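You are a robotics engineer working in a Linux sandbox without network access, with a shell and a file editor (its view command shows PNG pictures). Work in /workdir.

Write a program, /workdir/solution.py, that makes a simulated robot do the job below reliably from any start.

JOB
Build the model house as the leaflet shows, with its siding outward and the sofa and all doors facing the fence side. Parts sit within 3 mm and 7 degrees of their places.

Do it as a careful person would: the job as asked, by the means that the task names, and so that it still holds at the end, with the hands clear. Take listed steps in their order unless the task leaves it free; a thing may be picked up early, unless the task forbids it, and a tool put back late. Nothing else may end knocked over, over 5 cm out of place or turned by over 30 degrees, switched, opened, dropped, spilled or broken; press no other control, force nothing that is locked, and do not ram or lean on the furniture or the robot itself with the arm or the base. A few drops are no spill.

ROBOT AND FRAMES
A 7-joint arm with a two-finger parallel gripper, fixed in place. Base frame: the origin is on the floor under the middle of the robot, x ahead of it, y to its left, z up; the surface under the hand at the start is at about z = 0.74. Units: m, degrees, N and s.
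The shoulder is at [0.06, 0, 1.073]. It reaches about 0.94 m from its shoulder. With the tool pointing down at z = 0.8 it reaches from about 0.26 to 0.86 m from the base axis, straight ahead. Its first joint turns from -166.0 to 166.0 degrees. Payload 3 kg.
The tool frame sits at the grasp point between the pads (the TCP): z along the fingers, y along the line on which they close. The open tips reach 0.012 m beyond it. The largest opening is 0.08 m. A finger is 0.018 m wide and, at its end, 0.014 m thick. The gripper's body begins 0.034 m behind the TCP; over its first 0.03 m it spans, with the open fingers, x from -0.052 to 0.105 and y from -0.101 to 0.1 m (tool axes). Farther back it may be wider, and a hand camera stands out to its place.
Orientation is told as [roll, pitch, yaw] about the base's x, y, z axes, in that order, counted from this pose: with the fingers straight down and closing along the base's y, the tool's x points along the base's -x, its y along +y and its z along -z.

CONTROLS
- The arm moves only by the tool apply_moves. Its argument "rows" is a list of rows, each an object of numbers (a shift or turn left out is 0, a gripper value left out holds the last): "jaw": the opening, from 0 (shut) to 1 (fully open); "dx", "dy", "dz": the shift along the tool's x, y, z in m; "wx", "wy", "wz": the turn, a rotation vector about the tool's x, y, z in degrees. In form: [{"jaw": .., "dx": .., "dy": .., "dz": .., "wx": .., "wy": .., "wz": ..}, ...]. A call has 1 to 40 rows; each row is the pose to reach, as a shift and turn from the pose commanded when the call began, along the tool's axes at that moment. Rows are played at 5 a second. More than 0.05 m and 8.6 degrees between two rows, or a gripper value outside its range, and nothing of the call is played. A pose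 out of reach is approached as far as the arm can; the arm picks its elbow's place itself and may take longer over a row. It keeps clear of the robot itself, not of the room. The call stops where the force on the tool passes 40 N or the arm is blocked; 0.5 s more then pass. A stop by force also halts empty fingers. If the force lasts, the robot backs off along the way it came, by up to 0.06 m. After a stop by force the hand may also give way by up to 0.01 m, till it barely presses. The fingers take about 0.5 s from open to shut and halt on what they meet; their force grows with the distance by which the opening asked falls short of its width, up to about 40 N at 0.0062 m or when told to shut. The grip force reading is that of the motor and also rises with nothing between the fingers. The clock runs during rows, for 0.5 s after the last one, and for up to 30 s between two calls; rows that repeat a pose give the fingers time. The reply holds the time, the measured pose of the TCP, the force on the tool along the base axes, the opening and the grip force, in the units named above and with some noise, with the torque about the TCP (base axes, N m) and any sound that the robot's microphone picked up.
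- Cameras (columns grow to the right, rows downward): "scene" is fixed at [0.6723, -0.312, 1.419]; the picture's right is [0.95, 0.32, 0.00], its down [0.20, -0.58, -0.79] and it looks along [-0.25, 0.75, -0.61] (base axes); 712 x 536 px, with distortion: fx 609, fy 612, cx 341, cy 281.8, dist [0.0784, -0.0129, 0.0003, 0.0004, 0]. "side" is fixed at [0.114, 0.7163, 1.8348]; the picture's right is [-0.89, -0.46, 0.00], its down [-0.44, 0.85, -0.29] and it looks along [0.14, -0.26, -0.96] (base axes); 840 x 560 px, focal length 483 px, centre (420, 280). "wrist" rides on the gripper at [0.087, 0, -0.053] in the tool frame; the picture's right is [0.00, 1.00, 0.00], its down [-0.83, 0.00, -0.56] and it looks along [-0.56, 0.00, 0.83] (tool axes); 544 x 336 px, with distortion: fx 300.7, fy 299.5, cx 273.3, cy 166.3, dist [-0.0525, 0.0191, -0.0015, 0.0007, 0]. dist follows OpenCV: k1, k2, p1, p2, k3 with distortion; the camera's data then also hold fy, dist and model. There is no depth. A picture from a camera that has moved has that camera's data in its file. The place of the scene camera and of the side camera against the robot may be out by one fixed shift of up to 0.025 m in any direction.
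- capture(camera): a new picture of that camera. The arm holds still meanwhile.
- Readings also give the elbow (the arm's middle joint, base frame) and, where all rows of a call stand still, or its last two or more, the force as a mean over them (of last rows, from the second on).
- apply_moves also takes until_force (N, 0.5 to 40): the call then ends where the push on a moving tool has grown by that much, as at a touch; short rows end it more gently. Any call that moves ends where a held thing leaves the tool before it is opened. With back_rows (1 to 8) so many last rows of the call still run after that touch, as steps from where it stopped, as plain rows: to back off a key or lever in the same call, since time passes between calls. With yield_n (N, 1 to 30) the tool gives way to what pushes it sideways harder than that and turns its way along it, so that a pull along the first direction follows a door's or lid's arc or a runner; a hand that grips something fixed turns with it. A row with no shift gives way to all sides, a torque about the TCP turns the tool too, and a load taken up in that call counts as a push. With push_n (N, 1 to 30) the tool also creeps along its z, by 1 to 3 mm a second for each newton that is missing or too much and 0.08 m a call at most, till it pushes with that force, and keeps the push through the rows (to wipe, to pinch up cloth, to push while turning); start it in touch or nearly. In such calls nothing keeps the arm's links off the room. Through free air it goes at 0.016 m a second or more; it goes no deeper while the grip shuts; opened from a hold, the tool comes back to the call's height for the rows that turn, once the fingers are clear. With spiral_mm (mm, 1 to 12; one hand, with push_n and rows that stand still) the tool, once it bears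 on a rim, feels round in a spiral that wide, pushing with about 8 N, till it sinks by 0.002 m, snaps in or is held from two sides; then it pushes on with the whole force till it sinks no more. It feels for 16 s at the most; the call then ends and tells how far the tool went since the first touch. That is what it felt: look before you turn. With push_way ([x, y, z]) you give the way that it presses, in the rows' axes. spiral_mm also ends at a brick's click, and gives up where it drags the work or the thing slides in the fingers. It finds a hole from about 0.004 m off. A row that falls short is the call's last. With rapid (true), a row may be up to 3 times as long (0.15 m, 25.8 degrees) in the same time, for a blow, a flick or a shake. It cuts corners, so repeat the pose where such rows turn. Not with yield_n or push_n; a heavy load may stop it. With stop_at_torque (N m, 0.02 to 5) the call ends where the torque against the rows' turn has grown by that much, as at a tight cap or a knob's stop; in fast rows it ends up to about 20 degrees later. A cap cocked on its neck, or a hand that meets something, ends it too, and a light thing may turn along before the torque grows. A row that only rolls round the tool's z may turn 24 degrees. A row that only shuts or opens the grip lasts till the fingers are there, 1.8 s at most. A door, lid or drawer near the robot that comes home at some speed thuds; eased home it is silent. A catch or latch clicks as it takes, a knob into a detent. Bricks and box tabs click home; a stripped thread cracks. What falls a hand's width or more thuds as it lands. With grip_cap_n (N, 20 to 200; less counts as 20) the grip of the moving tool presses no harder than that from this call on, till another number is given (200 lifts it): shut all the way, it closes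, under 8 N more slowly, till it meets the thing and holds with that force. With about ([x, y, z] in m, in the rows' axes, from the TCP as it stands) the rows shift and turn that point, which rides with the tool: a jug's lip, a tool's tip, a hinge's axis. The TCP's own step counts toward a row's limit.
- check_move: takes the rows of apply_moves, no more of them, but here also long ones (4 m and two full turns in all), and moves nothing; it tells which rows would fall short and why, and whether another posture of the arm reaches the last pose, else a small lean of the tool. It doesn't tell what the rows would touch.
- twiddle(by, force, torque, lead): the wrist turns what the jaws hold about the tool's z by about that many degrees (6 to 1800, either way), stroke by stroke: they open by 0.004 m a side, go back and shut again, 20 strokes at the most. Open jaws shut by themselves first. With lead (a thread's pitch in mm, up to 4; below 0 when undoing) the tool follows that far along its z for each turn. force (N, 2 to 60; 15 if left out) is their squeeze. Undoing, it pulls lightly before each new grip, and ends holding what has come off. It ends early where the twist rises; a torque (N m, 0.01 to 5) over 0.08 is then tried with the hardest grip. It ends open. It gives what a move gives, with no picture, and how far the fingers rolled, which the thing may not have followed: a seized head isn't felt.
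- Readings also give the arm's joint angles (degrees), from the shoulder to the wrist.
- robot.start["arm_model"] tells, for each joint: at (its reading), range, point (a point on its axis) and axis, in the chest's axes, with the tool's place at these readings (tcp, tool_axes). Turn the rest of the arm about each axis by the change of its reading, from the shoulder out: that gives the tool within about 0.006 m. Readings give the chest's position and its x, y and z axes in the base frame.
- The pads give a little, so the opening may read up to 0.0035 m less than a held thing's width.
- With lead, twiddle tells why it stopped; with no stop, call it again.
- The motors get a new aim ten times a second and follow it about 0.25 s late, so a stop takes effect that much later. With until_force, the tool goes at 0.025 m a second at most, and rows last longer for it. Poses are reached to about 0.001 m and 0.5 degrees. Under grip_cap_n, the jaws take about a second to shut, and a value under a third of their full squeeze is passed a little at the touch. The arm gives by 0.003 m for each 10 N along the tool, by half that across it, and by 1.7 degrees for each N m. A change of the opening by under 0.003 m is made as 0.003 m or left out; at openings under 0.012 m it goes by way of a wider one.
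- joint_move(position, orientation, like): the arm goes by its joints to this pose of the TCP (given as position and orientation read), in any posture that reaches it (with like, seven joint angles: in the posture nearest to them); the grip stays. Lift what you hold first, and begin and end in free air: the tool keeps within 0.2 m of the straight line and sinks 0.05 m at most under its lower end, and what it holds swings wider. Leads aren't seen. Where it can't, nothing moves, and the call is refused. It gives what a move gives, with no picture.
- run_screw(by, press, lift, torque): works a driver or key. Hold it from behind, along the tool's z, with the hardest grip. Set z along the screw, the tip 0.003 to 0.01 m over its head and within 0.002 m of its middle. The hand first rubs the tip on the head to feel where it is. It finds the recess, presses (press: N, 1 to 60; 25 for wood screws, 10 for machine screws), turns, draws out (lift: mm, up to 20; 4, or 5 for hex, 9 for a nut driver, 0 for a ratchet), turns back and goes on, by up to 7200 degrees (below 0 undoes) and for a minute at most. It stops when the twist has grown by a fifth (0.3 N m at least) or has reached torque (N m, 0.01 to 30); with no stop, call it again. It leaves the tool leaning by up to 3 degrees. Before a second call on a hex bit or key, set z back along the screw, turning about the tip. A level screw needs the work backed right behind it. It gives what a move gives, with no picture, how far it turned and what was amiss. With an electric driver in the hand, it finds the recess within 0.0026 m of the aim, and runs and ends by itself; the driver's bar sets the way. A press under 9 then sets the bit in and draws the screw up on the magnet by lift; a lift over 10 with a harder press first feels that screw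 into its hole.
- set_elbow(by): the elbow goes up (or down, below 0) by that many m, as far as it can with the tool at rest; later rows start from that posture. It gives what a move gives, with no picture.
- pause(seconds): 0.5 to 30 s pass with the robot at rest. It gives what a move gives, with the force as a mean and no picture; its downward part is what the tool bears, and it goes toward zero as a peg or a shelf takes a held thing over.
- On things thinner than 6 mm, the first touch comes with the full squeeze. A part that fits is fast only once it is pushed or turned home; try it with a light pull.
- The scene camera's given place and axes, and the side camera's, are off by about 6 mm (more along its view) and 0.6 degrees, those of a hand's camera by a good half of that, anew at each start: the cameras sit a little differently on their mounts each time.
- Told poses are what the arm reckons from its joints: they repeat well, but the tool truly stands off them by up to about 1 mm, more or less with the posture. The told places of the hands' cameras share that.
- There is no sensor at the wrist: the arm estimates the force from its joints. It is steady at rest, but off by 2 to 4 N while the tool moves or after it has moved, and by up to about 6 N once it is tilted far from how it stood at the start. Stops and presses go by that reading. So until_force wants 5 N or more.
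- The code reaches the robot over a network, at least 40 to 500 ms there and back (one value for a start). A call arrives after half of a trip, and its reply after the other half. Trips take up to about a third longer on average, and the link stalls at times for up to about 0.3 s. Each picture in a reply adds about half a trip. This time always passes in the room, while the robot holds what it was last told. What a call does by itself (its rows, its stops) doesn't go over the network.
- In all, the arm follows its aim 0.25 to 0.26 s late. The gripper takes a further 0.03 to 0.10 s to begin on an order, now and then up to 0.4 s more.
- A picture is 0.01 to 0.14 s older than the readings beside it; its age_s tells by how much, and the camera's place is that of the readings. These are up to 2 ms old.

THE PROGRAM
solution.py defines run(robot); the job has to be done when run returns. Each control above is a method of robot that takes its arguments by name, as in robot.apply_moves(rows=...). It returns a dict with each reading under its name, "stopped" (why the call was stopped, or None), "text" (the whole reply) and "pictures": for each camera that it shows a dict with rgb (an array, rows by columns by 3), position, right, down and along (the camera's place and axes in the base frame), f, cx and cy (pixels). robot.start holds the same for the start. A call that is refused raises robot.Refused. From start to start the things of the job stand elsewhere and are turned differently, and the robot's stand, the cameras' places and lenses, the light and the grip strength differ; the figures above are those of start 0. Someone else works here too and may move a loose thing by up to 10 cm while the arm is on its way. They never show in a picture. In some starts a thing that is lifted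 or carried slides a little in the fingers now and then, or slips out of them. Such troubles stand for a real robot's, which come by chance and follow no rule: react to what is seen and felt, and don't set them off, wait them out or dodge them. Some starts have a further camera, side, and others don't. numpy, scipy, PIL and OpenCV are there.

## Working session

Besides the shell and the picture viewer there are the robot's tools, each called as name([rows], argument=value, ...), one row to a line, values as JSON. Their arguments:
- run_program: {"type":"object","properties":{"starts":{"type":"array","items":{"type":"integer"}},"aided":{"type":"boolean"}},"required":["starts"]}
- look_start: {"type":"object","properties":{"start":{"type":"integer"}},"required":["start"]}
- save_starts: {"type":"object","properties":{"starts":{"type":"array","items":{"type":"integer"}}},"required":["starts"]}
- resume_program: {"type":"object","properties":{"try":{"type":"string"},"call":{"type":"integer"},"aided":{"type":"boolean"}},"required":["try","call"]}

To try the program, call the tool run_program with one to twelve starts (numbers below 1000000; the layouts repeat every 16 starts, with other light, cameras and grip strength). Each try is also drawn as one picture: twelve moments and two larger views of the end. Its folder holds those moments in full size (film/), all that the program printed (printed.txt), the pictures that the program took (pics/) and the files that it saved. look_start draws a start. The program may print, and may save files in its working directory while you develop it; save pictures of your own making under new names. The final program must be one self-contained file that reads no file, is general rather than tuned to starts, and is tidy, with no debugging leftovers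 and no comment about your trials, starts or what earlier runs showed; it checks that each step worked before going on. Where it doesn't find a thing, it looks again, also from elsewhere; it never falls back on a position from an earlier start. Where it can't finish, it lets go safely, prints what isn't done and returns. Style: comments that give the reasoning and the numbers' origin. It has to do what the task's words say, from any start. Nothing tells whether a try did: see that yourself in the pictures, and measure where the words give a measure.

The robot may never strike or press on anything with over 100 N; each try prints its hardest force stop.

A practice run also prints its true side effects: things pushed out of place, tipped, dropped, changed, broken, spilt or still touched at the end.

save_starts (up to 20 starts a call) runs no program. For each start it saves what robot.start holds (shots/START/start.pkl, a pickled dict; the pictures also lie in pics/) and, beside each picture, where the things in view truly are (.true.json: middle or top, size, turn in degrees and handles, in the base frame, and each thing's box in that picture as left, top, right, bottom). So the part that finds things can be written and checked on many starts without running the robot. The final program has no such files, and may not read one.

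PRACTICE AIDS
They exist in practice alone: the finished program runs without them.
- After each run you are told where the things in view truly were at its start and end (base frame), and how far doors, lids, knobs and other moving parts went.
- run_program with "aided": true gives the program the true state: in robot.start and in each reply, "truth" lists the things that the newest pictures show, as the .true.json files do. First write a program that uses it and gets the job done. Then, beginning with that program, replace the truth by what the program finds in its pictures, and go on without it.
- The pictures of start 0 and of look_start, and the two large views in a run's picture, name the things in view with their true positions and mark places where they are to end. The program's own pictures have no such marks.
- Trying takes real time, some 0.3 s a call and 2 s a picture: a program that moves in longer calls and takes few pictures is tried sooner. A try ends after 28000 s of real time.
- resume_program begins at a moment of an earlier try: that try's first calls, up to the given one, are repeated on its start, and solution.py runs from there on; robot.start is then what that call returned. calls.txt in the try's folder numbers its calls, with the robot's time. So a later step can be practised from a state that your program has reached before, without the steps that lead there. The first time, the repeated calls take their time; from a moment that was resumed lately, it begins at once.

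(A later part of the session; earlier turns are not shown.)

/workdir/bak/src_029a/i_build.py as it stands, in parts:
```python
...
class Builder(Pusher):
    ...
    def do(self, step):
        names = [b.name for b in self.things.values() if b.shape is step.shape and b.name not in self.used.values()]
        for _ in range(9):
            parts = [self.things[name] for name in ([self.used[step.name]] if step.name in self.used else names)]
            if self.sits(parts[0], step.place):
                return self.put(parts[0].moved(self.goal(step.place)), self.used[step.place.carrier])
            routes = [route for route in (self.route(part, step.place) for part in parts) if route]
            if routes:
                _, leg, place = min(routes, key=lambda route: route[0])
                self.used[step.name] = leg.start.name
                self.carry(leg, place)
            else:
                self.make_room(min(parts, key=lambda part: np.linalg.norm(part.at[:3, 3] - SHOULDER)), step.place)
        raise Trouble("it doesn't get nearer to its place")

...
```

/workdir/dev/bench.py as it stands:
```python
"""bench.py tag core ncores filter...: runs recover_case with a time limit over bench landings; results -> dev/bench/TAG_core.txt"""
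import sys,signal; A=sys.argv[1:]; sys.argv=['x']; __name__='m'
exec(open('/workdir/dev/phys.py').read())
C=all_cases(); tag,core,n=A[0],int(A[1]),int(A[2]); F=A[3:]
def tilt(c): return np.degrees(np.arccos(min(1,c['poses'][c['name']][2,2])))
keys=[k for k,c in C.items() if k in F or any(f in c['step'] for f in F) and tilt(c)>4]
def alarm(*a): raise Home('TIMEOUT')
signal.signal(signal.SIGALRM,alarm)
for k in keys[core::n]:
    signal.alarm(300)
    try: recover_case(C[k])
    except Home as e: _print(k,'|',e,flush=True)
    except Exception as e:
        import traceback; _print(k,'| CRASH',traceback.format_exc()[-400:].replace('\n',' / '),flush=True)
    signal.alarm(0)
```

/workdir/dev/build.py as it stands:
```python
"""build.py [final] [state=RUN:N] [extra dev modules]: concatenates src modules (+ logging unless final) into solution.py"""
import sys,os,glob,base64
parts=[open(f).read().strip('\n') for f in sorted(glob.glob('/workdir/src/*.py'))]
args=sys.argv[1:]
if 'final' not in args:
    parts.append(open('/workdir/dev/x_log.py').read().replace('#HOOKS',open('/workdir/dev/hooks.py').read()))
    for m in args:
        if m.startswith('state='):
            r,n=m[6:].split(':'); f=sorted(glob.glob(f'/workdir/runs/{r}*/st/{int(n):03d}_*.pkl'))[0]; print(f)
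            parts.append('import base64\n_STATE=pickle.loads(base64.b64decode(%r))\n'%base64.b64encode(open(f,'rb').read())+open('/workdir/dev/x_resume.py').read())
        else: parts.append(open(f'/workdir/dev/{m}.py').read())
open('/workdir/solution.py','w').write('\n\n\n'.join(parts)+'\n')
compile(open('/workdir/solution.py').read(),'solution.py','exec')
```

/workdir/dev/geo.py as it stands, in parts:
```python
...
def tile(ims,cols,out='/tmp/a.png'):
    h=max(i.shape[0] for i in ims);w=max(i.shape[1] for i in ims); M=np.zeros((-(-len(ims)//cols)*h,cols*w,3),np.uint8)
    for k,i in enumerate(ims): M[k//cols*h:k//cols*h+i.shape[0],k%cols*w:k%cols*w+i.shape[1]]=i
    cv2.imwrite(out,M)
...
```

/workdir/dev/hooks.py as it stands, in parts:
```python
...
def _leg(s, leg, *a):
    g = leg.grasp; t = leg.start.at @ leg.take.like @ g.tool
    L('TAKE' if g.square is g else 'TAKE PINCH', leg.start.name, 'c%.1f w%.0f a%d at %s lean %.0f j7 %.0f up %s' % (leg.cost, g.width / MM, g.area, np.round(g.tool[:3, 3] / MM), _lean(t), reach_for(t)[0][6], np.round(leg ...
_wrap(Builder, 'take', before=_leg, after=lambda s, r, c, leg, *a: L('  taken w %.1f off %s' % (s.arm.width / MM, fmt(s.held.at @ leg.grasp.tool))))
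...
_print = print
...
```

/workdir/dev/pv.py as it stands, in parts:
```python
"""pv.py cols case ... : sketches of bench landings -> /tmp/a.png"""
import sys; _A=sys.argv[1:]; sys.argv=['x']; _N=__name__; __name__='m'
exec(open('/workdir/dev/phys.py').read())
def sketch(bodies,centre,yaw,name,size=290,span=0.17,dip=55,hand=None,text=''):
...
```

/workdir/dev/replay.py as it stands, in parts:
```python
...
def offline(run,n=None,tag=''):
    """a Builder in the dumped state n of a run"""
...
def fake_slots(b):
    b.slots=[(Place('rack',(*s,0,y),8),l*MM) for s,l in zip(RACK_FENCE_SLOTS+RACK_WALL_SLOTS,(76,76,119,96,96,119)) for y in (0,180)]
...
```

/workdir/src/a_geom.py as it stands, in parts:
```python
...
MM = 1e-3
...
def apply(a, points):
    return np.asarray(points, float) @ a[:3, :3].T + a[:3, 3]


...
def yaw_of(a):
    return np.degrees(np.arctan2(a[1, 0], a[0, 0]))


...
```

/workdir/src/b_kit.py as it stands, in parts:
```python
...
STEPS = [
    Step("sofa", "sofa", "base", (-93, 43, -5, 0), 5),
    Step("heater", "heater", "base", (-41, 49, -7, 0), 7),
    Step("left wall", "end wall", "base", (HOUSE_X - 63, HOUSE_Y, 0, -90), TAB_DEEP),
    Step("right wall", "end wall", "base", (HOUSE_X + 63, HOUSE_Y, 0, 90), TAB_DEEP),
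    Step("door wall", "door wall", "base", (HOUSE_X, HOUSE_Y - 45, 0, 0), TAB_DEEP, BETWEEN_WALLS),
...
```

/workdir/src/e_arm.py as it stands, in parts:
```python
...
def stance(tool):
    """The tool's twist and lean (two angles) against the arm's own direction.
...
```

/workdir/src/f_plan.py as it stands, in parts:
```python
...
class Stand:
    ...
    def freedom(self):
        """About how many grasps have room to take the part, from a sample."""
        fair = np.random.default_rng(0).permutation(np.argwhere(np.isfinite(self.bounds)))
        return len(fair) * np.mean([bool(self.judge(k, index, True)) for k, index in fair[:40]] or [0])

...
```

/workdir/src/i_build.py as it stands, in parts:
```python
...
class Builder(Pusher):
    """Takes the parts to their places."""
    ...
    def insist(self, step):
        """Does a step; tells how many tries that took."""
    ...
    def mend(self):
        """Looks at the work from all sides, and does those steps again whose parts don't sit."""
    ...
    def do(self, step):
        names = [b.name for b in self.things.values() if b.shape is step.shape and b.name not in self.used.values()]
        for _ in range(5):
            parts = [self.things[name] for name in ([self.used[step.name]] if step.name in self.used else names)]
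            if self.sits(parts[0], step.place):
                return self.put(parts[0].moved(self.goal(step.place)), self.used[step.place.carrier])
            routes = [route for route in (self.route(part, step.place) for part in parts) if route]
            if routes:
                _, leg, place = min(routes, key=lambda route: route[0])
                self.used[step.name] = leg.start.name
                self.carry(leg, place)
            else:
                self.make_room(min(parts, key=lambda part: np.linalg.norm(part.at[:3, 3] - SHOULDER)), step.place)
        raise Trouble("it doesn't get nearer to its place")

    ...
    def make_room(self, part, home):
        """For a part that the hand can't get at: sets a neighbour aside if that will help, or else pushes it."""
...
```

```bash
cd /workdir && sleep 330; cat dev/bench/d_*.txt | cut -c1-300 | grep -v "^8.0\|^13.7\|^10.1\|^14.3\|^17.2"; pkill -f bench.py; ls runs/028_start219/st | grep -i "room\|gave\|trace"| tr '\n' ' '; echo; ls runs/028_start222/st | grep -i "room\|gave\|trace"| tr '\n' ' '; grep -n "_dump" -A8 dev/x_log.py | head -30
```

```text
14.9 start210 window wall | TIMEOUT | [wall4@[-185,39,-4]up[0.05,-0.95,0.32]] DRAG[-46, 58] [wall4@[-186,39,-4]up[0.05,-0.95,0.31]] DRAG[-15, 93] [wall4@[-186,39,-4]up[0.05,-0.95,0.31]] DRAG[-15, 93] [wall4@[-187,39,-4]up[0.05,-0.95,0.31]] PUSH[-3, -34] [wall4@[-187,34,-4]up[0.04,-0.95,0.31]]  F12 3
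21.6 start196 window wall | ok(off 54) | [wall4@[-122,120,-3]up[-0.02,0.92,-0.38]] take(wall 4 c22 w17 PINCH) "the fingers met somethin" [wall4@[-122,120,-3]up[-0.02,0.92,-0.38]] take(wall 4 c24 w20 PINCH) [wall4@[355,-85,15]up[-0.0,0.0,-1.0]] take(wall 4 c4 w6) >-0.4 "it doesn't seem to sit r" [wal
114.7 start210 chimney | ok | [chimney@[16,174,-12]up[1.0,0.0,0.04]] DRAG[184, -3] [chimney@[57,163,-12]up[0.0,1.0,0.04]] take(chimney c9 w17 PINCH) [chimney@[483,-1,-12]up[0.0,1.0,0.04]] take(chimney c8 w17) >house roof  F18 38s
124.0 start14 chimney | NO WAY | [chimney@[-30,158,-3]up[0.88,0.0,-0.47]]  F0 15s
134.0 start28 left fence | ok | [fence1@[-197,6,-17]up[0.0,1.0,0.0]] DRAG[-38, -160] [fence1@[-232,-146,-17]up[-0.0,1.0,-0.0]] take(fence 1 c17 w36) >0.0 take(fence 1 c7 w4) >base  F18 45s
140.6 start201 doghouse | ok | [doghouse@[-92,-81,11]up[-1.0,-0.0,-0.0]] PUSH[23, -6] [doghouse@[-80,-90,11]up[-1.0,-0.0,-0.0]] take(doghouse c4 w28) >0.0 take(doghouse c6 w28) >0.9 "it doesn't seem to sit r" [doghouse@[-393,17,-6]up[0.0,0.0,1.0]] take(doghouse c1 w28) >base  F16 60s
054_trace.pkl 063_trace.pkl 109_trace.pkl 118_trace.pkl 166_trace.pkl 175_gaveup.pkl 175_room.pkl 175_trace.pkl 188_trace.pkl 197_trace.pkl 217_trace.pkl 227_trace.pkl 296_trace.pkl 305_trace.pkl 376_trace.pkl 385_gaveup.pkl 385_room.pkl 385_trace.pkl 404_trace.pkl 414_trace.pkl 462_trace.pkl 471_trace.pkl 519_trace.pkl 529_trace.pkl 575_trace.pkl 584_trace.pkl 631_trace.pkl 640_trace.pkl 692_trace.pkl 701_trace.pkl 766_trace.pkl 775_trace.pkl 824_trace.pkl 833_trace.pkl 914_trace.pkl 923_trace.pkl 
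1084_trace.pkl 1094_trace.pkl 1144_trace.pkl 1153_trace.pkl 1183_trace.pkl 1209_trace.pkl 1234_trace.pkl 123_trace.pkl 1243_trace.pkl 1269_trace.pkl 1294_trace.pkl 1303_trace.pkl 1328_trace.pkl 132_gaveup.pkl 132_room.pkl 132_trace.pkl 1353_trace.pkl 1362_trace.pkl 1387_trace.pkl 1412_trace.pkl 1421_trace.pkl 1447_trace.pkl 1472_trace.pkl 1481_trace.pkl 1507_trace.pkl 1532_gaveup.pkl 1532_trace.pkl 170_trace.pkl 179_gaveup.pkl 179_room.pkl 179_trace.pkl 197_trace.pkl 206_trace.pkl 244_trace.pkl 253_trace.pkl 279_trace.pkl 288_trace.pkl 314_trace.pkl 323_trace.pkl 332_trace.pkl 341_trace.pkl 367_trace.pkl 376_trace.pkl 402_trace.pkl 411_trace.pkl 420_trace.pkl 429_trace.pkl 455_trace.pkl 464_trace.pkl 490_trace.pkl 499_trace.pkl 508_trace.pkl 517_trace.pkl 543_trace.pkl 552_trace.pkl 578_trace.pkl 587_trace.pkl 596_trace.pkl 605_trace.pkl 631_trace.pkl 640_trace.pkl 666_trace.pkl 675_trace.pkl 684_trace.pkl 693_trace.pkl 719_trace.pkl 728_trace.pkl 754_trace.pkl 763_trace.pkl 772_trace.pkl 781_trace.pkl 807_trace.pkl 816_trace.pkl 842_trace.pkl 851_trace.pkl 860_trace.pkl 869_trace.pkl 895_trace.pkl 904_trace.pkl 930_trace.pkl 939_room.pkl 939_trace.pkl 950_gaveup.pkl 989_trace.pkl 999_trace.pkl 39:def _dump(b, tag, **more):
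40-    enc = lambda x: x and (x.name, _sn(x.shape), x.at, x.held)
41-    os.makedirs('st', exist_ok=True)
42-    pickle.dump(dict(things=[enc(x) for x in b.things.values()], carriers=dict(b.carriers), held=enc(b.held), mount=b.sight.mount, white=b.sight.table_tint,
43-        table=b.table, built=dict(b.used), done=[x.name for x in b.done], lost=[enc(x) for x in b.lost.values()], slots=[l for _, l in getattr(b, 'slots', [])], **more, width=b.arm.width, skew=b.arm.skew, aim=b.arm.aim, at=b.arm.at, truth=_S['truth'], pic=_S.get('pic'),
44-        top=b.top.at if b.top else None, ahead=b.arm.told_ahead), open('st/%03d_%s.pkl' % (_S['n'], tag), 'wb'))
45-def _vs_truth(body, b):
46-    body = body.moved(inv(b.arm.skew) @ body.at)
47-    best = None
```

```bash
cd /workdir && cat > dev/x_one.py <<'EOF'
# dev: only the next step
def _one(s):
    s.pulled = True
    step = next(x for x in STEPS if x not in s.done and x.name in s.used)
    s.insist(step); s.mend()
Builder.build = _one
EOF
sed -i 's/f=sorted(glob.glob(f.\/workdir\/runs\/{r}\*\/st\/{int(n):03d}_\*.pkl.))\[0\]/f=sorted(glob.glob(f"\/workdir\/runs\/{r}*\/st\/{int(n):03d}_*.pkl"))[-1]/' dev/build.py; grep -n "sorted(glob.glob(f" dev/build.py; python dev/build.py state=028_start219:175 x_one; sed -n '173,177p' runs/028_start219/calls.txt | cut -c1-150
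```

```text
9:            r,n=m[6:].split(':'); f=sorted(glob.glob(f"/workdir/runs/{r}*/st/{int(n):03d}_*.pkl"))[-1]; print(f)
/workdir/runs/028_start219/st/175_trace.pkl
173 437.6 s capture
174 440.8 s apply_moves
175 440.9 s capture
176 476.0 s apply_moves
177 477.4 s apply_moves
```

resume_program(try="028_start219", call=175, aided=true)

```text
start 219: the program ran to its end; ended at 1010 s after 212 calls; force stops 0; side effects: none; picture: runs/029_start219/film.png
truly, at the start (base frame, m): garden base middle [0.559, 0.143, 0.75], turned -84.0 degrees; end wall middle [0.539, 0.456, 0.789], turned -75.0 degrees; end wall middle [0.583, 0.467, 0.789], turned -75.0 degrees; window wall middle [0.627, 0.479, 0.785], turned -75.0 degrees; door wall middle [0.496, 0.444, 0.785], turned -75.0 degrees; fence panel middle [0.681, 0.54, 0.768], turned -75.0 degrees; fence panel middle [0.704, 0.453, 0.768], turned -75.0 degrees; model sofa middle [0.39, 0.18, 0.753], turned -38.0 degrees; model water heater middle [0.384, 0.055, 0.763], turned 114.0 degrees; attic floor middle [0.714, -0.352, 0.753], turned 47.0 degrees; house roof middle [0.532, -0.172, 0.768], turned -100.0 degrees; chimney middle [0.736, -0.173, 0.761], turned -156.0 degrees; model garage middle [0.391, -0.247, 0.762], turned 74.0 degrees; garage roof middle [0.525, -0.361, 0.748], turned -94.0 degrees; model pool middle [0.416, -0.149, 0.75], turned 111.0 degrees; model doghouse middle [0.814, -0.142, 0.755], turned -100.0 degrees
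truly, at the end (base frame, m): garden base middle [0.559, 0.143, 0.75], turned -84.0 degrees; end wall middle [0.581, 0.283, 0.791], turned -175.0 degrees; end wall middle [0.413, 0.354, 0.779], turned -135.0 degrees; window wall middle [0.438, -0.321, 0.775], turned 135.0 degrees; door wall middle [0.413, -0.372, 0.775], turned 135.0 degrees; fence panel middle [0.656, 0.519, 0.768], turned -75.0 degrees; fence panel middle [0.679, 0.434, 0.768], turned -75.0 degrees; model sofa middle [0.593, 0.24, 0.768], turned -84.0 degrees; model water heater middle [0.604, 0.188, 0.776], turned 121.0 degrees; attic floor middle [0.714, -0.352, 0.753], turned 47.0 degrees; house roof middle [0.532, -0.172, 0.768], turned -100.0 degrees; chimney middle [0.736, -0.173, 0.761], turned -156.0 degrees; model garage middle [0.391, -0.247, 0.762], turned 74.0 degrees; garage roof middle [0.525, -0.361, 0.748], turned -94.0 degrees; model pool middle [0.416, -0.149, 0.75], turned 111.0 degrees; model doghouse middle [0.814, -0.142, 0.755], turned -100.0 degrees
left wall: it isn't where it was
left wall: there is no way to take it to its place
left wall: there is no way to take it to its place
left wall: there is no way to take it to its place
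left wall: it doesn't get nearer to its place
```

```bash
cd /workdir; grep -E "TAKE|PRINT|PLACED|trace|PUSH|MAKE|PULLED|TO |SOUGHT" runs/029_start219/log.txt | cut -c1-210
```

```text
[9 459s cpu16]   trace wall 2 e0.90 p0.79 [0.513 0.451 0.759] up [ 0.   -1.   -0.01] vs truth [-0.1 -0.1 -1.7] yaw 0.5 tilt 90
[18 491s cpu27]   trace wall 2 e0.87 p0.72 [0.513 0.45  0.76 ] up [ 0.   -1.   -0.01] vs truth [-0.  -0.  -1.5] yaw 0.4 tilt 90
[18 491s cpu30] MAKE ROOM wall 2
[18 491s cpu30] TAKE wall 3 c0.2 w6 a256 at [ 0.  0. 57.] lean -0 j7 -63 up [-0.  0.  1.]
[23 516s cpu31] PRINT left wall: it isn't where it was
[31 532s cpu46]   trace wall 3 e0.84 p0.58 [0.552 0.446 0.788] up [0.   0.17 0.99] vs truth [-0.5 -0.1 -1.5] yaw -0.1 tilt 10
[40 564s cpu59]   trace wall 3 e0.84 p0.68 [0.552 0.446 0.787] up [0.   0.18 0.98] vs truth [-0.2  0.2 -1.7] yaw -0.0 tilt 10
[40 564s cpu61] MAKE ROOM wall 2
[40 564s cpu69] PRINT left wall: there is no way to take it to its place
[49 606s cpu81]   trace wall 2 e0.94 p0.88 [0.513 0.45  0.76 ] up [ 0.   -1.   -0.01] vs truth [-0.   0.  -1.6] yaw 0.6 tilt 90
[58 636s cpu91]   trace wall 2 e0.94 p0.84 [0.513 0.451 0.759] up [ 0.   -1.   -0.01] vs truth [-0.   0.1 -1.7] yaw 0.5 tilt 90
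[58 636s cpu92] MAKE ROOM wall 2
[58 636s cpu93] PRINT left wall: there is no way to take it to its place
[67 666s cpu104]   trace wall 2 e0.93 p0.88 [0.513 0.451 0.76 ] up [ 0.01 -1.   -0.01] vs truth [-0.  -0.2 -1.1] yaw 0.5 tilt 90
[76 695s cpu114]   trace wall 2 e0.94 p0.84 [0.513 0.451 0.76 ] up [ 0.   -1.   -0.01] vs truth [-0.  -0.  -1.6] yaw 0.5 tilt 90
[86 726s cpu116]   PLACED sofa e0.77 p0.63 -0.3 -0.1 -0.2 0.5 -0.0 -1.1 vs truth [-0.9 -0.2 -1.8] yaw -1.5 tilt 0
[86 726s cpu117]   PLACED heater e0.72 p0.40 0.4 -0.0 1.2 0.2 -0.4 0.3 vs truth [-0.6  0.2  0.2] yaw -0.0 tilt 0
[86 726s cpu119] MAKE ROOM wall 2
[86 726s cpu120] PRINT left wall: there is no way to take it to its place
[95 749s cpu132]   trace wall 2 e0.93 p0.88 [0.513 0.451 0.76 ] up [-0.   -1.   -0.01] vs truth [-0.2  0.2 -1.7] yaw 0.6 tilt 90
[104 779s cpu143]   trace wall 2 e0.94 p0.84 [0.513 0.451 0.76 ] up [ 0.   -1.   -0.01] vs truth [-0.   0.1 -1.6] yaw 0.5 tilt 90
[104 779s cpu145] MAKE ROOM wall 2
[104 779s cpu146] TAKE wall 3 c1.0 w6 a256 at [ 0.  0. 57.] lean 10 j7 -53 up [0.   0.18 0.98]
[114 812s cpu146]   TO None [-250. -270.] up [0. 0. 1.] lean -0
[124 828s cpu148]   PLACED wall 3 e0.85 p0.84 0.1 0.2 0.3 0.3 0.1 -0.1 vs truth [-0.7 -0.1 -1.6] yaw -0.1 tilt 0
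[124 828s cpu150] MAKE ROOM wall 2
[124 828s cpu151] TAKE wall 1 c0.2 w6 a256 at [ 0.  0. 57.] lean -0 j7 -60 up [-0.  0.  1.]
[133 846s cpu151]   TO None [ 475. -270.] up [0. 0. 1.] lean -0
[143 864s cpu153]   PLACED wall 1 e0.82 p0.83 -0.9 0.5 1.0 0.5 -0.3 0.1 vs truth [-0.3 -0.2 -0.8] yaw 0.1 tilt 0
[143 864s cpu155] MAKE ROOM wall 2
[143 864s cpu156] TAKE wall 4 c0.2 w6 a256 at [ 0.  0. 57.] lean -0 j7 -65 up [-0.  0.  1.]
[153 887s cpu157]   TO None [ 425. -245.] up [0. 0. 1.] lean -0
[163 906s cpu160]   PLACED wall 4 e0.84 p0.83 -0.3 0.3 0.8 0.5 -0.3 -0.1 vs truth [-0.6 -0.5 -0.9] yaw -0.1 tilt 0
[163 906s cpu162] TAKE wall 2 c14.3 w70 a13 at [-27. -13.  27.] lean 50 j7 -34 up [ 0. -1. -0.]
[173 928s cpu163]   TO None [-500. -245.] up [-1.  0.  0.] lean -40
[183 946s cpu165]   PLACED wall 2 e0.83 p0.81 0.3 -0.9 0.2 -0.1 -0.0 -0.2 vs truth [-0.7  0.2 -1.8] yaw -89.1 tilt 90
[183 946s cpu166] TAKE wall 2 c6.2 w6 a256 at [ 0.  0. 53.] lean 50 j7 51 up [-1.  0.  0.]
[192 965s cpu167]   TO base [-138.   35.] up [0. 0. 1.] lean -40
[203 987s cpu170]   PLACED wall 2 e0.90 p0.60 -0.5 -0.3 0.1 -0.3 0.1 -0.2 vs truth [-0.7  1.5 -1.8] yaw 0.5 tilt 0
[203 987s cpu170] PRINT left wall: it doesn't get nearer to its place
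[211 1004s cpu172]   PLACED sofa e0.77 p0.64 -0.4 -0.2 -0.1 0.4 0.5 -0.5 vs truth [-1.2  0.2 -2. ] yaw -0.8 tilt 0
[211 1004s cpu172]   PLACED heater e0.75 p0.41 0.4 0.0 0.7 0.3 -0.4 0.0 vs truth [-0.8  0.6 -0.6] yaw -0.0 tilt 0
[211 1004s cpu175]   PLACED wall 2 e0.87 p0.64 -0.4 -0.1 0.2 -0.1 -0.0 -0.2 vs truth [-0.8  1.  -2. ] yaw 0.4 tilt 0
```

View /workdir/runs/029_start219/film.png

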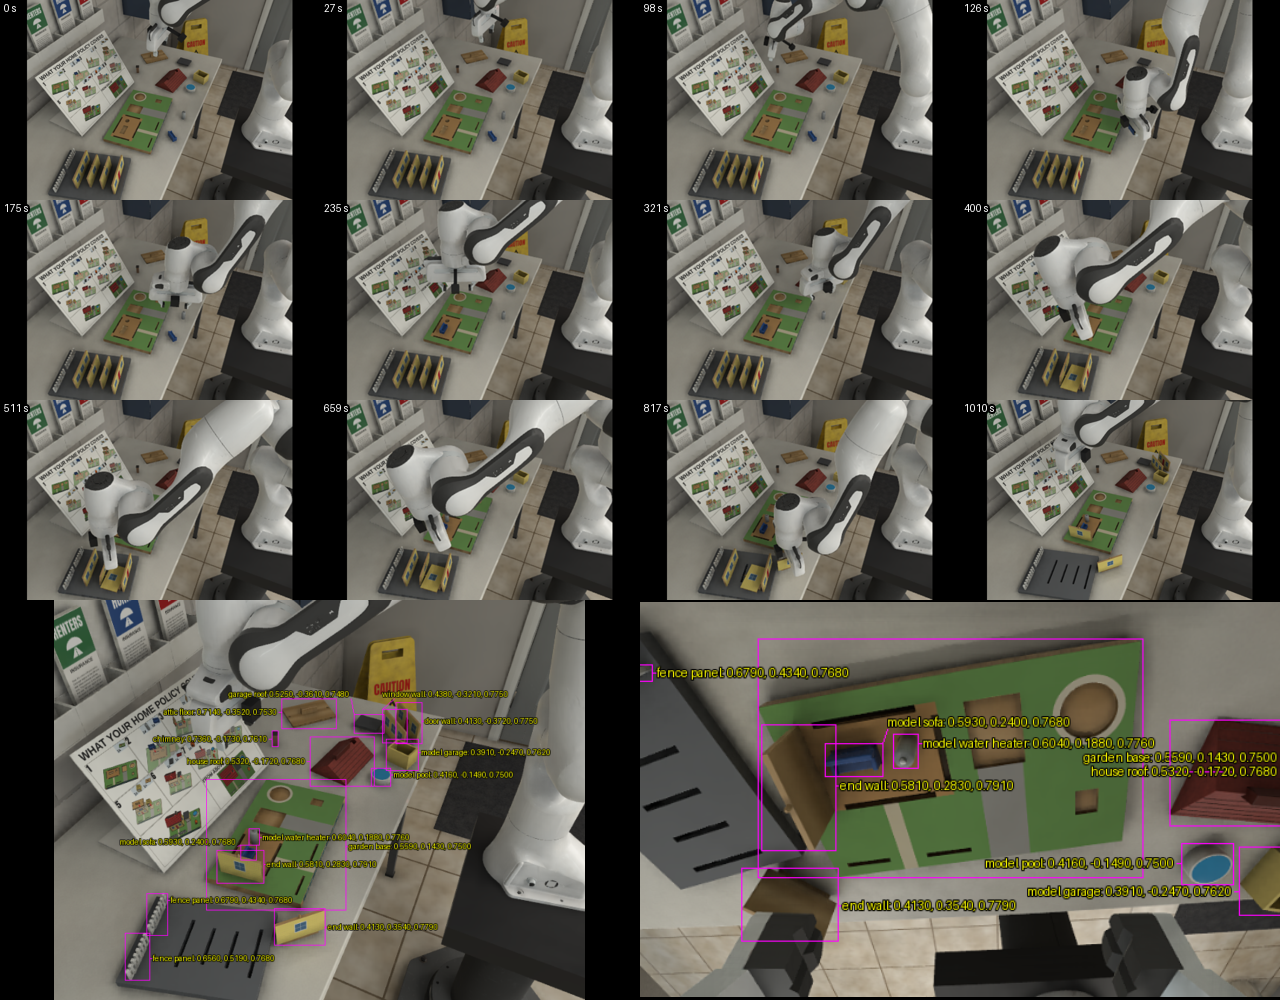

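```bash
cd /workdir && cat > /tmp/e9.py <<'EOF'
from dev.ed import *
sub('src/f_plan.py','in fair[:40]]','in fair[:150]]')
sub('src/i_build.py',"for _ in range(5):\n            parts","for _ in range(9):\n            parts")
EOF
PYTHONPATH=. python /tmp/e9.py; cat > dev/room.py <<'EOF'
"""room.py RUN:n ...: what make_room would do in a dumped state"""
import sys; A=sys.argv[1:]; sys.argv=['x']; __name__='m'
exec(open('/workdir/dev/pv.py').read().replace("_N=__name__","_N='m'"))
out=[]
for a in A:
    run,n=a.split(':'); b=offline(run,int(n),'room'); fake_slots(b); step=[s for s in STEPS if s.name in b.used and s.name not in b.d['done']][-1]; part=b.things[b.used[step.name]]
    def say(*x): _print(a,part.name,*x,'%.0fs'%(time.time()-t)); raise Home
    b.take=lambda leg,*p: say('take',leg.start.name,'c%.1f w%.0f'%(leg.cost,leg.grasp.width/MM),'PINCH'*(leg.grasp.square is not leg.grasp))
    b.push_clear=lambda part,first,move,top: say('push',np.round(move@b.things['base'].at[:3,:3]/MM),top,np.round(stance(first)))
    out.append(sketch(list(b.things.values()),apply(part.at,part.shape.middle),yaw_of(b.top.at),part.name,text=a,size=330,span=0.25,dip=70)); t=time.time()
    try: b.make_room(part,step.place)
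    except Home: pass
    except Trouble as e: _print(a,e,'%.0fs'%(time.time()-t))
tile(out,4)
EOF
OMP_NUM_THREADS=1 timeout 550 python dev/room.py 029_start219:58 028_start219:385 028_start222:132 028_start222:179
```

```text
029_start219:58 there is no way to take it to its place 9s
028_start219:385 wall 4 take wall 4 c16.2 w18 PINCH 7s
028_start222:132 wall 3 take wall 3 c11.6 w20 PINCH 0s
028_start222:179 there is no way to take it to its place 2s
```

```bash
cd /workdir && ls && wc -l src/*.py && cat dev/build.py && ls runs | tail -20
```

```text
bak
dev
lay.py
pics
runs
shots
solution.py
src
start0
   209 src/a_geom.py
   338 src/b_kit.py
   285 src/c_view.py
   112 src/d_find.py
   218 src/d_trace.py
   211 src/e_arm.py
   326 src/f_plan.py
    91 src/g_move.py
   214 src/h_survey.py
   189 src/h_track.py
   121 src/i_a_push.py
   303 src/i_build.py
  2617 total
"""build.py [final] [state=RUN:N] [extra dev modules]: concatenates src modules (+ logging unless final) into solution.py"""
import sys,os,glob,base64
parts=[open(f).read().strip('\n') for f in sorted(glob.glob('/workdir/src/*.py'))]
args=sys.argv[1:]
if 'final' not in args:
    parts.append(open('/workdir/dev/x_log.py').read().replace('#HOOKS',open('/workdir/dev/hooks.py').read()))
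    for m in args:
        if m.startswith('state='):
            r,n=m[6:].split(':'); f=sorted(glob.glob(f"/workdir/runs/{r}*/st/{int(n):03d}_*.pkl"))[-1]; print(f)
            parts.append('import base64\n_STATE=pickle.loads(base64.b64decode(%r))\n'%base64.b64encode(open(f,'rb').read())+open('/workdir/dev/x_resume.py').read())
        else: parts.append(open(f'/workdir/dev/{m}.py').read())
open('/workdir/solution.py','w').write('\n\n\n'.join(parts)+'\n')
compile(open('/workdir/solution.py').read(),'solution.py','exec')
022_start34
022_start41
024_start196
024_start199
024_start200
024_start201
024_start205
025_start205
026_start205
027_start208
027_start209
027_start210
027_start211
027_start213
027_start214
028_start218
028_start219
028_start220
028_start222
029_start219
```

```bash
cd /workdir && cat src/i_build.py
```

```text
# ---------------------------------------------------------------- building

SOFT_GRIP, FULL_GRIP = 20, 200
EASY = 5          # the cost of a carry that no detour could better by much
FAIR_PINCH = 13   # and of a pinch that is likelier to work than a push


class Builder(Pusher):
    """Takes the parts to their places."""

    def __init__(self, robot):
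        super().__init__(robot)
        self.done = []
        self.leg = None          # the carry that is under way
        self.target = None       # and the Place where it was to end

    def build(self):
        for step in STEPS:
            # A mishap may have knocked other parts, and after the garage the house is closed.
            if self.insist(step) > 1 or step.name in ("garage", STEPS[-1].name):
                self.mend()

    def insist(self, step):
        """Does a step; tells how many tries that took."""
        for tries in range(1, 9):
            try:
                self.recover(step)
                if tries == 4:   # a knocked part may lie in the way
                    self.mend()
                self.do(step)
                self.done.append(step)
                return tries
            except Trouble as trouble:
                print(f"{step.name}: {trouble}")
        raise Trouble(f"the {step.name} couldn't be built in")

    def mend(self):
        """Looks at the work from all sides, and does those steps again whose parts don't sit."""
        views = self.look_round(self.things["base"].at[:3, 3] + 0.03 * Z, 0.33, 58)
        self.see_stand(views, "base")
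        for step in [step for step in STEPS if step in self.done]:
            name = self.used[step.name]
            if self.open_to(views, name) and not self.seen_at(views, name, step.place):
                self.done.remove(step)
                self.lose(name)
                self.insist(step)

    def recover(self, step):
        """Gets back to empty fingers and a known pose for every part."""
        if self.held and self.arm.gripping:
            self.put_aside()
        if self.held:
            self.write_off()
        for name in list(self.lost):
            self.find_again(name, step.place)

    def do(self, step):
        names = [b.name for b in self.things.values() if b.shape is step.shape and b.name not in self.used.values()]
        for _ in range(9):
            parts = [self.things[name] for name in ([self.used[step.name]] if step.name in self.used else names)]
            if self.sits(parts[0], step.place):
                return self.put(parts[0].moved(self.goal(step.place)), self.used[step.place.carrier])
            routes = [route for route in (self.route(part, step.place) for part in parts) if route]
            if routes:
                _, leg, place = min(routes, key=lambda route: route[0])
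                self.used[step.name] = leg.start.name
                self.carry(leg, place)
            else:
                self.make_room(min(parts, key=lambda part: np.linalg.norm(part.at[:3, 3] - SHOULDER)), step.place)
        raise Trouble("it doesn't get nearer to its place")

    def carry(self, leg, place):
        self.take(leg, place)
        self.set_down(place)

    def make_room(self, part, home):
        """For a part that the hand can't get at: sets a neighbour aside if that will help, or else pushes it."""
        def distance(body):
            return np.linalg.norm(apply(body.at, body.shape.middle) - apply(part.at, part.shape.middle))

        def freedom_without(bodies):
            return Stand(part, Room([b for b in self.others(part.name) if b not in bodies], self.table)).freedom()

        loose = [b for b in self.others(part.name) if b.shape in KINDS.values() and b.name not in self.used.values()]
        near = sorted([b for b in loose if distance(b) < 0.2], key=distance)
        if freedom_without(near) > freedom_without([]):
            for other in sorted(near, key=lambda body: -freedom_without([body])):
                start, room = self.stand_of(other), self.room(other.name)
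                legs = [(start.carry_to(Stand(other.moved(self.goal(place)), room), start_first=True), place)
                        for place in self.parks(other) if not place.carrier and place.rest[2, 2] > 0.999]
                if any(leg for leg, _ in legs):
                    return self.carry(*min([pair for pair in legs if pair[0]], key=lambda pair: pair[0].cost))
        stand = self.stand_of(part, pinches_of)
        pinch = stand.carry_to(stand, start_first=True)
        push = None if self.carriers[part.name] or pinch and pinch.cost < FAIR_PINCH else self.plan_push(part)
        if push:
            self.push_clear(part, *push)
        elif pinch:
            self.take(pinch)
            self.lay_down()
        else:
            self.lose(part.name)
            raise Trouble("there is no way to take it to its place")
        return self.find_again(part.name, home)

    def lay_down(self):
        """Leaves what is in the fingers on a free spot, any way up."""
        spot = apply(self.top.at, next(self.free_spots(self.room())) * MM)
        tool = with_stance(spot, (np.clip(stance(self.arm.aim)[0], -100, 190), 0, 0))
        middle = apply(tool @ self.held.at, self.held.shape.middle)
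        self.travel(raised(pose(spot - middle) @ tool, self.held.shape.radius + 2 * CLEAR))
        self.lower()

    def lower(self):
        """Goes straight down till the part touches, or the fingertips nearly do, and lets go."""
        arm = self.arm
        arm.go([raised(arm.aim, self.table + 15 * MM - arm.aim[2, 3])], row=4.5 * MM, until_force=TOUCH)
        self.write_off()
        self.let_go(min(arm.width + 0.02, FULL_OPENING))

    def write_off(self):
        self.lost[self.held.name], self.held = self.held.moved(self.arm.at @ self.held.at, False), None

    def free_spots(self, room, count=3):
        """The roomiest spots of the table within easy reach, well apart (mm, in its frame)."""
        spots = np.array([(x, y, 0) for x in range(-500, 501, 25) for y in range(-270, 151, 25)], float)
        points = apply(self.top.at, spots * MM)
        reach = np.linalg.norm((points - SHOULDER)[:, :2], axis=1)
        # A round part may roll, so the table's edge counts like an obstacle.
        inside = np.minimum((TABLE_TOP.high - np.abs(spots * MM))[:, :2].min(1), 0.15)
        merit = np.array([room.gap(point[None], most) for point, most in zip(points, inside)])
        merit -= 0.25 * np.abs(reach - 0.5)
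        for _ in range(count):
            best = spots[merit.argmax()]
            merit[np.linalg.norm(spots - best, axis=1) < 120] = -np.inf
            yield best

    def parks(self, part):
        """Places where a part can be set down, to be taken another way."""
        long = (part.shape.high - part.shape.low)[0]
        out = [slot for slot, room in self.slots if part.shape not in LOOSE.values() and long <= room
               and all(apart(self.goal(slot), body.at)[0] > 0.02 for body in self.things.values())]
        for spot, rest in itertools.product(self.free_spots(self.room(part.name, -1)), rests_of(part.shape)):
            upright = rest[0][2, 2] > 0.999
            yaws = range(0, max(part.shape.period, 1) if upright else 360, 45)
            out += [Place(None, (*spot, yaw), 0, rest=rest) for yaw in yaws]
        return out

    def route(self, part, home):
        """The cheapest way home as (cost, first Leg, the Place where that ends), or None."""
        room, stands = self.room(part.name), {}

        def stand(at):
            if at.tobytes() not in stands:
                stands[at.tobytes()] = Stand(part.moved(at), room)
            return stands[at.tobytes()]

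        start, end = self.stand_of(part), stand(self.goal(home))
        leg = start.carry_to(end)
        if leg and leg.cost < EASY:
            return leg.cost, leg, home
        parks = self.parks(part)
        stops = [(stand(self.goal(place)), stand(self.spot(place) @ place.settled)) for place in parks]
        way = cheapest_way([(start, start), (end, end), *stops], np.array([0, 0] + [place.cost for place in parks]))
        return way and (*way[:2], [None, home, *parks][way[2]])

    def hold_at(self, place):
        """The Hold with which the part in the fingers can be left at a Place, or None."""
        return Stand(self.held.moved(self.goal(place), False), self.room()).hold(self.leg.index, False)

    def put_aside(self):
        """Sets the part down again; on the bare table, if it didn't go into the rack."""
        holds = [(self.hold_at(place), place) for place in self.parks(self.held)
                 if self.target and (not place.carrier or place.carrier != self.target.carrier)]
        holds = [(hold.cost + place.cost, place) for hold, place in holds if hold]
        return self.set_down(min(holds, key=lambda pair: pair[0])[1]) if holds else self.lay_down()

    def take(self, leg, target=None):
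        self.leg, self.target, name, grasp = leg, target, leg.start.name, leg.grasp
        grip = leg.take.like @ grasp.tool
        views = self.side_view(name, leg.start.at @ grip)
        self.travel(raised(backed(leg.start.at @ grip), STANDOFF - BACK), leg.take.opening)
        found = self.see_part(views + [self.arm.look()], name)
        if found.merit > LIKELY:
            self.follow(found.body)
        elif name != self.just_found:
            self.lose(name)
            raise Trouble("it isn't where it was")
        self.just_found, tool = None, self.things[name].at @ grip
        self.arm.go([raised(backed(tool), 0.75 * STANDOFF - BACK)])
        if self.arm.go([backed(tool), tool], row=0.005, until_force=PUSH):
            self.arm.learn()
        elif apart(self.arm.at, tool)[0] < 2 * MM:   # the fingertips have come down beside a flat part
            self.arm.go([raised(self.arm.at, 1 * MM)])
        else:
            self.give_up(name, tool, "the fingers met something")
        # Closing centres the part between the pads and squares it; along the pads it stays put.
        off = step_of(inv(self.arm.at) @ tool) * [1, 0, 1, 0, 1, 0]
        # Pads that wedge a part against what it stands on press hard, so the full squeeze comes in the air.
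        self.arm.grip(0, grip_cap_n=SOFT_GRIP)
        if not grasp.square.width - 4.5 * MM < self.arm.width < grasp.width + 1.5 * MM:
            self.give_up(name, tool, "the jaws didn't close on it")
        self.held = Body(name, self.things.pop(name).shape, from_step(off) @ inv(grasp.square.tool), held=True)
        self.arm.gripping = True
        if self.carriers[name] == "rack":
            self.pull_rack()
        start = self.arm.aim
        self.arm.play([raised(start, h * MM) for h in (1, 3, 6)])
        self.arm.play([raised(start, h * MM) for h in (10, 18, 30, 45)], 0,
                      grip_cap_n=FULL_GRIP if grasp.area > 40 else SOFT_GRIP)

    def let_go(self, opening):
        self.arm.grip(opening)
        out = backed(self.arm.aim)
        self.arm.play([between(self.arm.aim, out, share) for share in (0.12, 0.32, 0.6, 1)]
                      + [raised(out, share * (STANDOFF - BACK)) for share in (0.6, 1)])

    def give_up(self, name, tool, reason):
        self.failed.append(tool)
        self.lose(name)
        self.let_go(self.leg.take.opening)
        raise Trouble(reason)

    def set_down(self, place):
        """Takes the part in the fingers to a Place, feels it in and lets go."""
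        def tool_for(offset):
            return self.spot(place) @ offset @ place.rest @ hold.like @ inv(self.held.at)

        def miss():
            return (self.arm.at @ self.held.at @ inv(hold.like) - self.goal(place))[:3, 3]

        def height():
            return miss()[2]

        def look(blocked):
            view = self.arm.look()
            self.see_held(view, blocked)
            if place.carrier:
                self.see_carrier([view], self.used[place.carrier])

        self.target, hold, inside = place, None, place.entry - 1.5 * MM
        for tries in range(6):
            if not hold or np.linalg.norm(miss()[:2]) > 0.025 or height() > place.lead_in[0][2, 3] + 0.045:
                hold = self.hold_at(place)
                if not hold:
                    raise Trouble("the hand has no room at its place")
                self.travel(raised(tool_for(place.lead_in[0]), 0.02))
                look(blocked=False)
                continue
            # A part that got as far as the rim only has to come up a little for the next try.
            way = place.lead_in if height() > place.entry + 5 * MM else [shift(z=place.entry + 8 * MM), place.lead_in[-1]]
            self.arm.go([tool_for(way[0])], row=0.008)
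            if self.arm.go([tool_for(p) for p in way[1:]], row=3 * MM, until_force=TOUCH):
                self.arm.learn()
                self.arm.go([tool_for(shift(z=-2.5 * MM))], row=1.2 * MM, until_force=TOUCH)
            if height() > place.seat:
                look(blocked=True)
            if max(place.seat, inside) < height() < place.entry + 3 * MM and np.linalg.norm(miss()[:2]) < 1.2 * MM:
                self.arm.feel_down(PUSH, 3 * MM)
                look(blocked=True)
            if place.seat < height() < inside:
                self.arm.go([raised(self.arm.aim, -height() - 2.5 * MM)], row=1.2 * MM, until_force=PUSH)
            # One that is in but twice goes no deeper may sit lower in the fingers; the last look tells.
            if height() < place.seat or (tries > 1 and height() < inside):
                return self.leave(place, hold)
        raise Trouble("it doesn't go in")

    def leave(self, place, hold):
        name, carrier = self.held.name, self.used.get(place.carrier)
        self.put(self.held.moved(self.goal(place) @ hold.like, False), carrier)
        self.held = None
        self.let_go(hold.opening)
        views = [self.arm.look()] + self.side_view(name, self.arm.aim)
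        if carrier:
            self.see_carrier(views, carrier)
        if not self.seen_at(views, name, place):
            self.lose(name)
            if carrier:
                raise Trouble("it doesn't seem to sit right")
            self.find_again(name, place)   # on the table it may well have fallen over

    def finish(self):
        """Leaves nothing in the fingers and the hand well clear."""
        arm = self.arm
        with contextlib.suppress(Trouble):
            if self.held and arm.gripping:
                self.put_aside()
        with contextlib.suppress(Trouble):
            if self.held and arm.gripping:
                self.lower()
        with contextlib.suppress(Trouble):
            arm.go([raised(arm.aim, max(0, self.table + 0.25 - arm.aim[2, 3]))])


def run(robot):
    builder = Builder(robot)
    try:
        builder.survey()
        builder.build()
    except Trouble as trouble:
        print(f"Stopped: {trouble}. Not done:", ", ".join(step.name for step in STEPS if step not in builder.done))
    finally:
        builder.finish()
```

```bash
cd /workdir && python dev/build.py final && wc -l solution.py && cp solution.py bak/final_030.py
```

```text
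2639 solution.py
```

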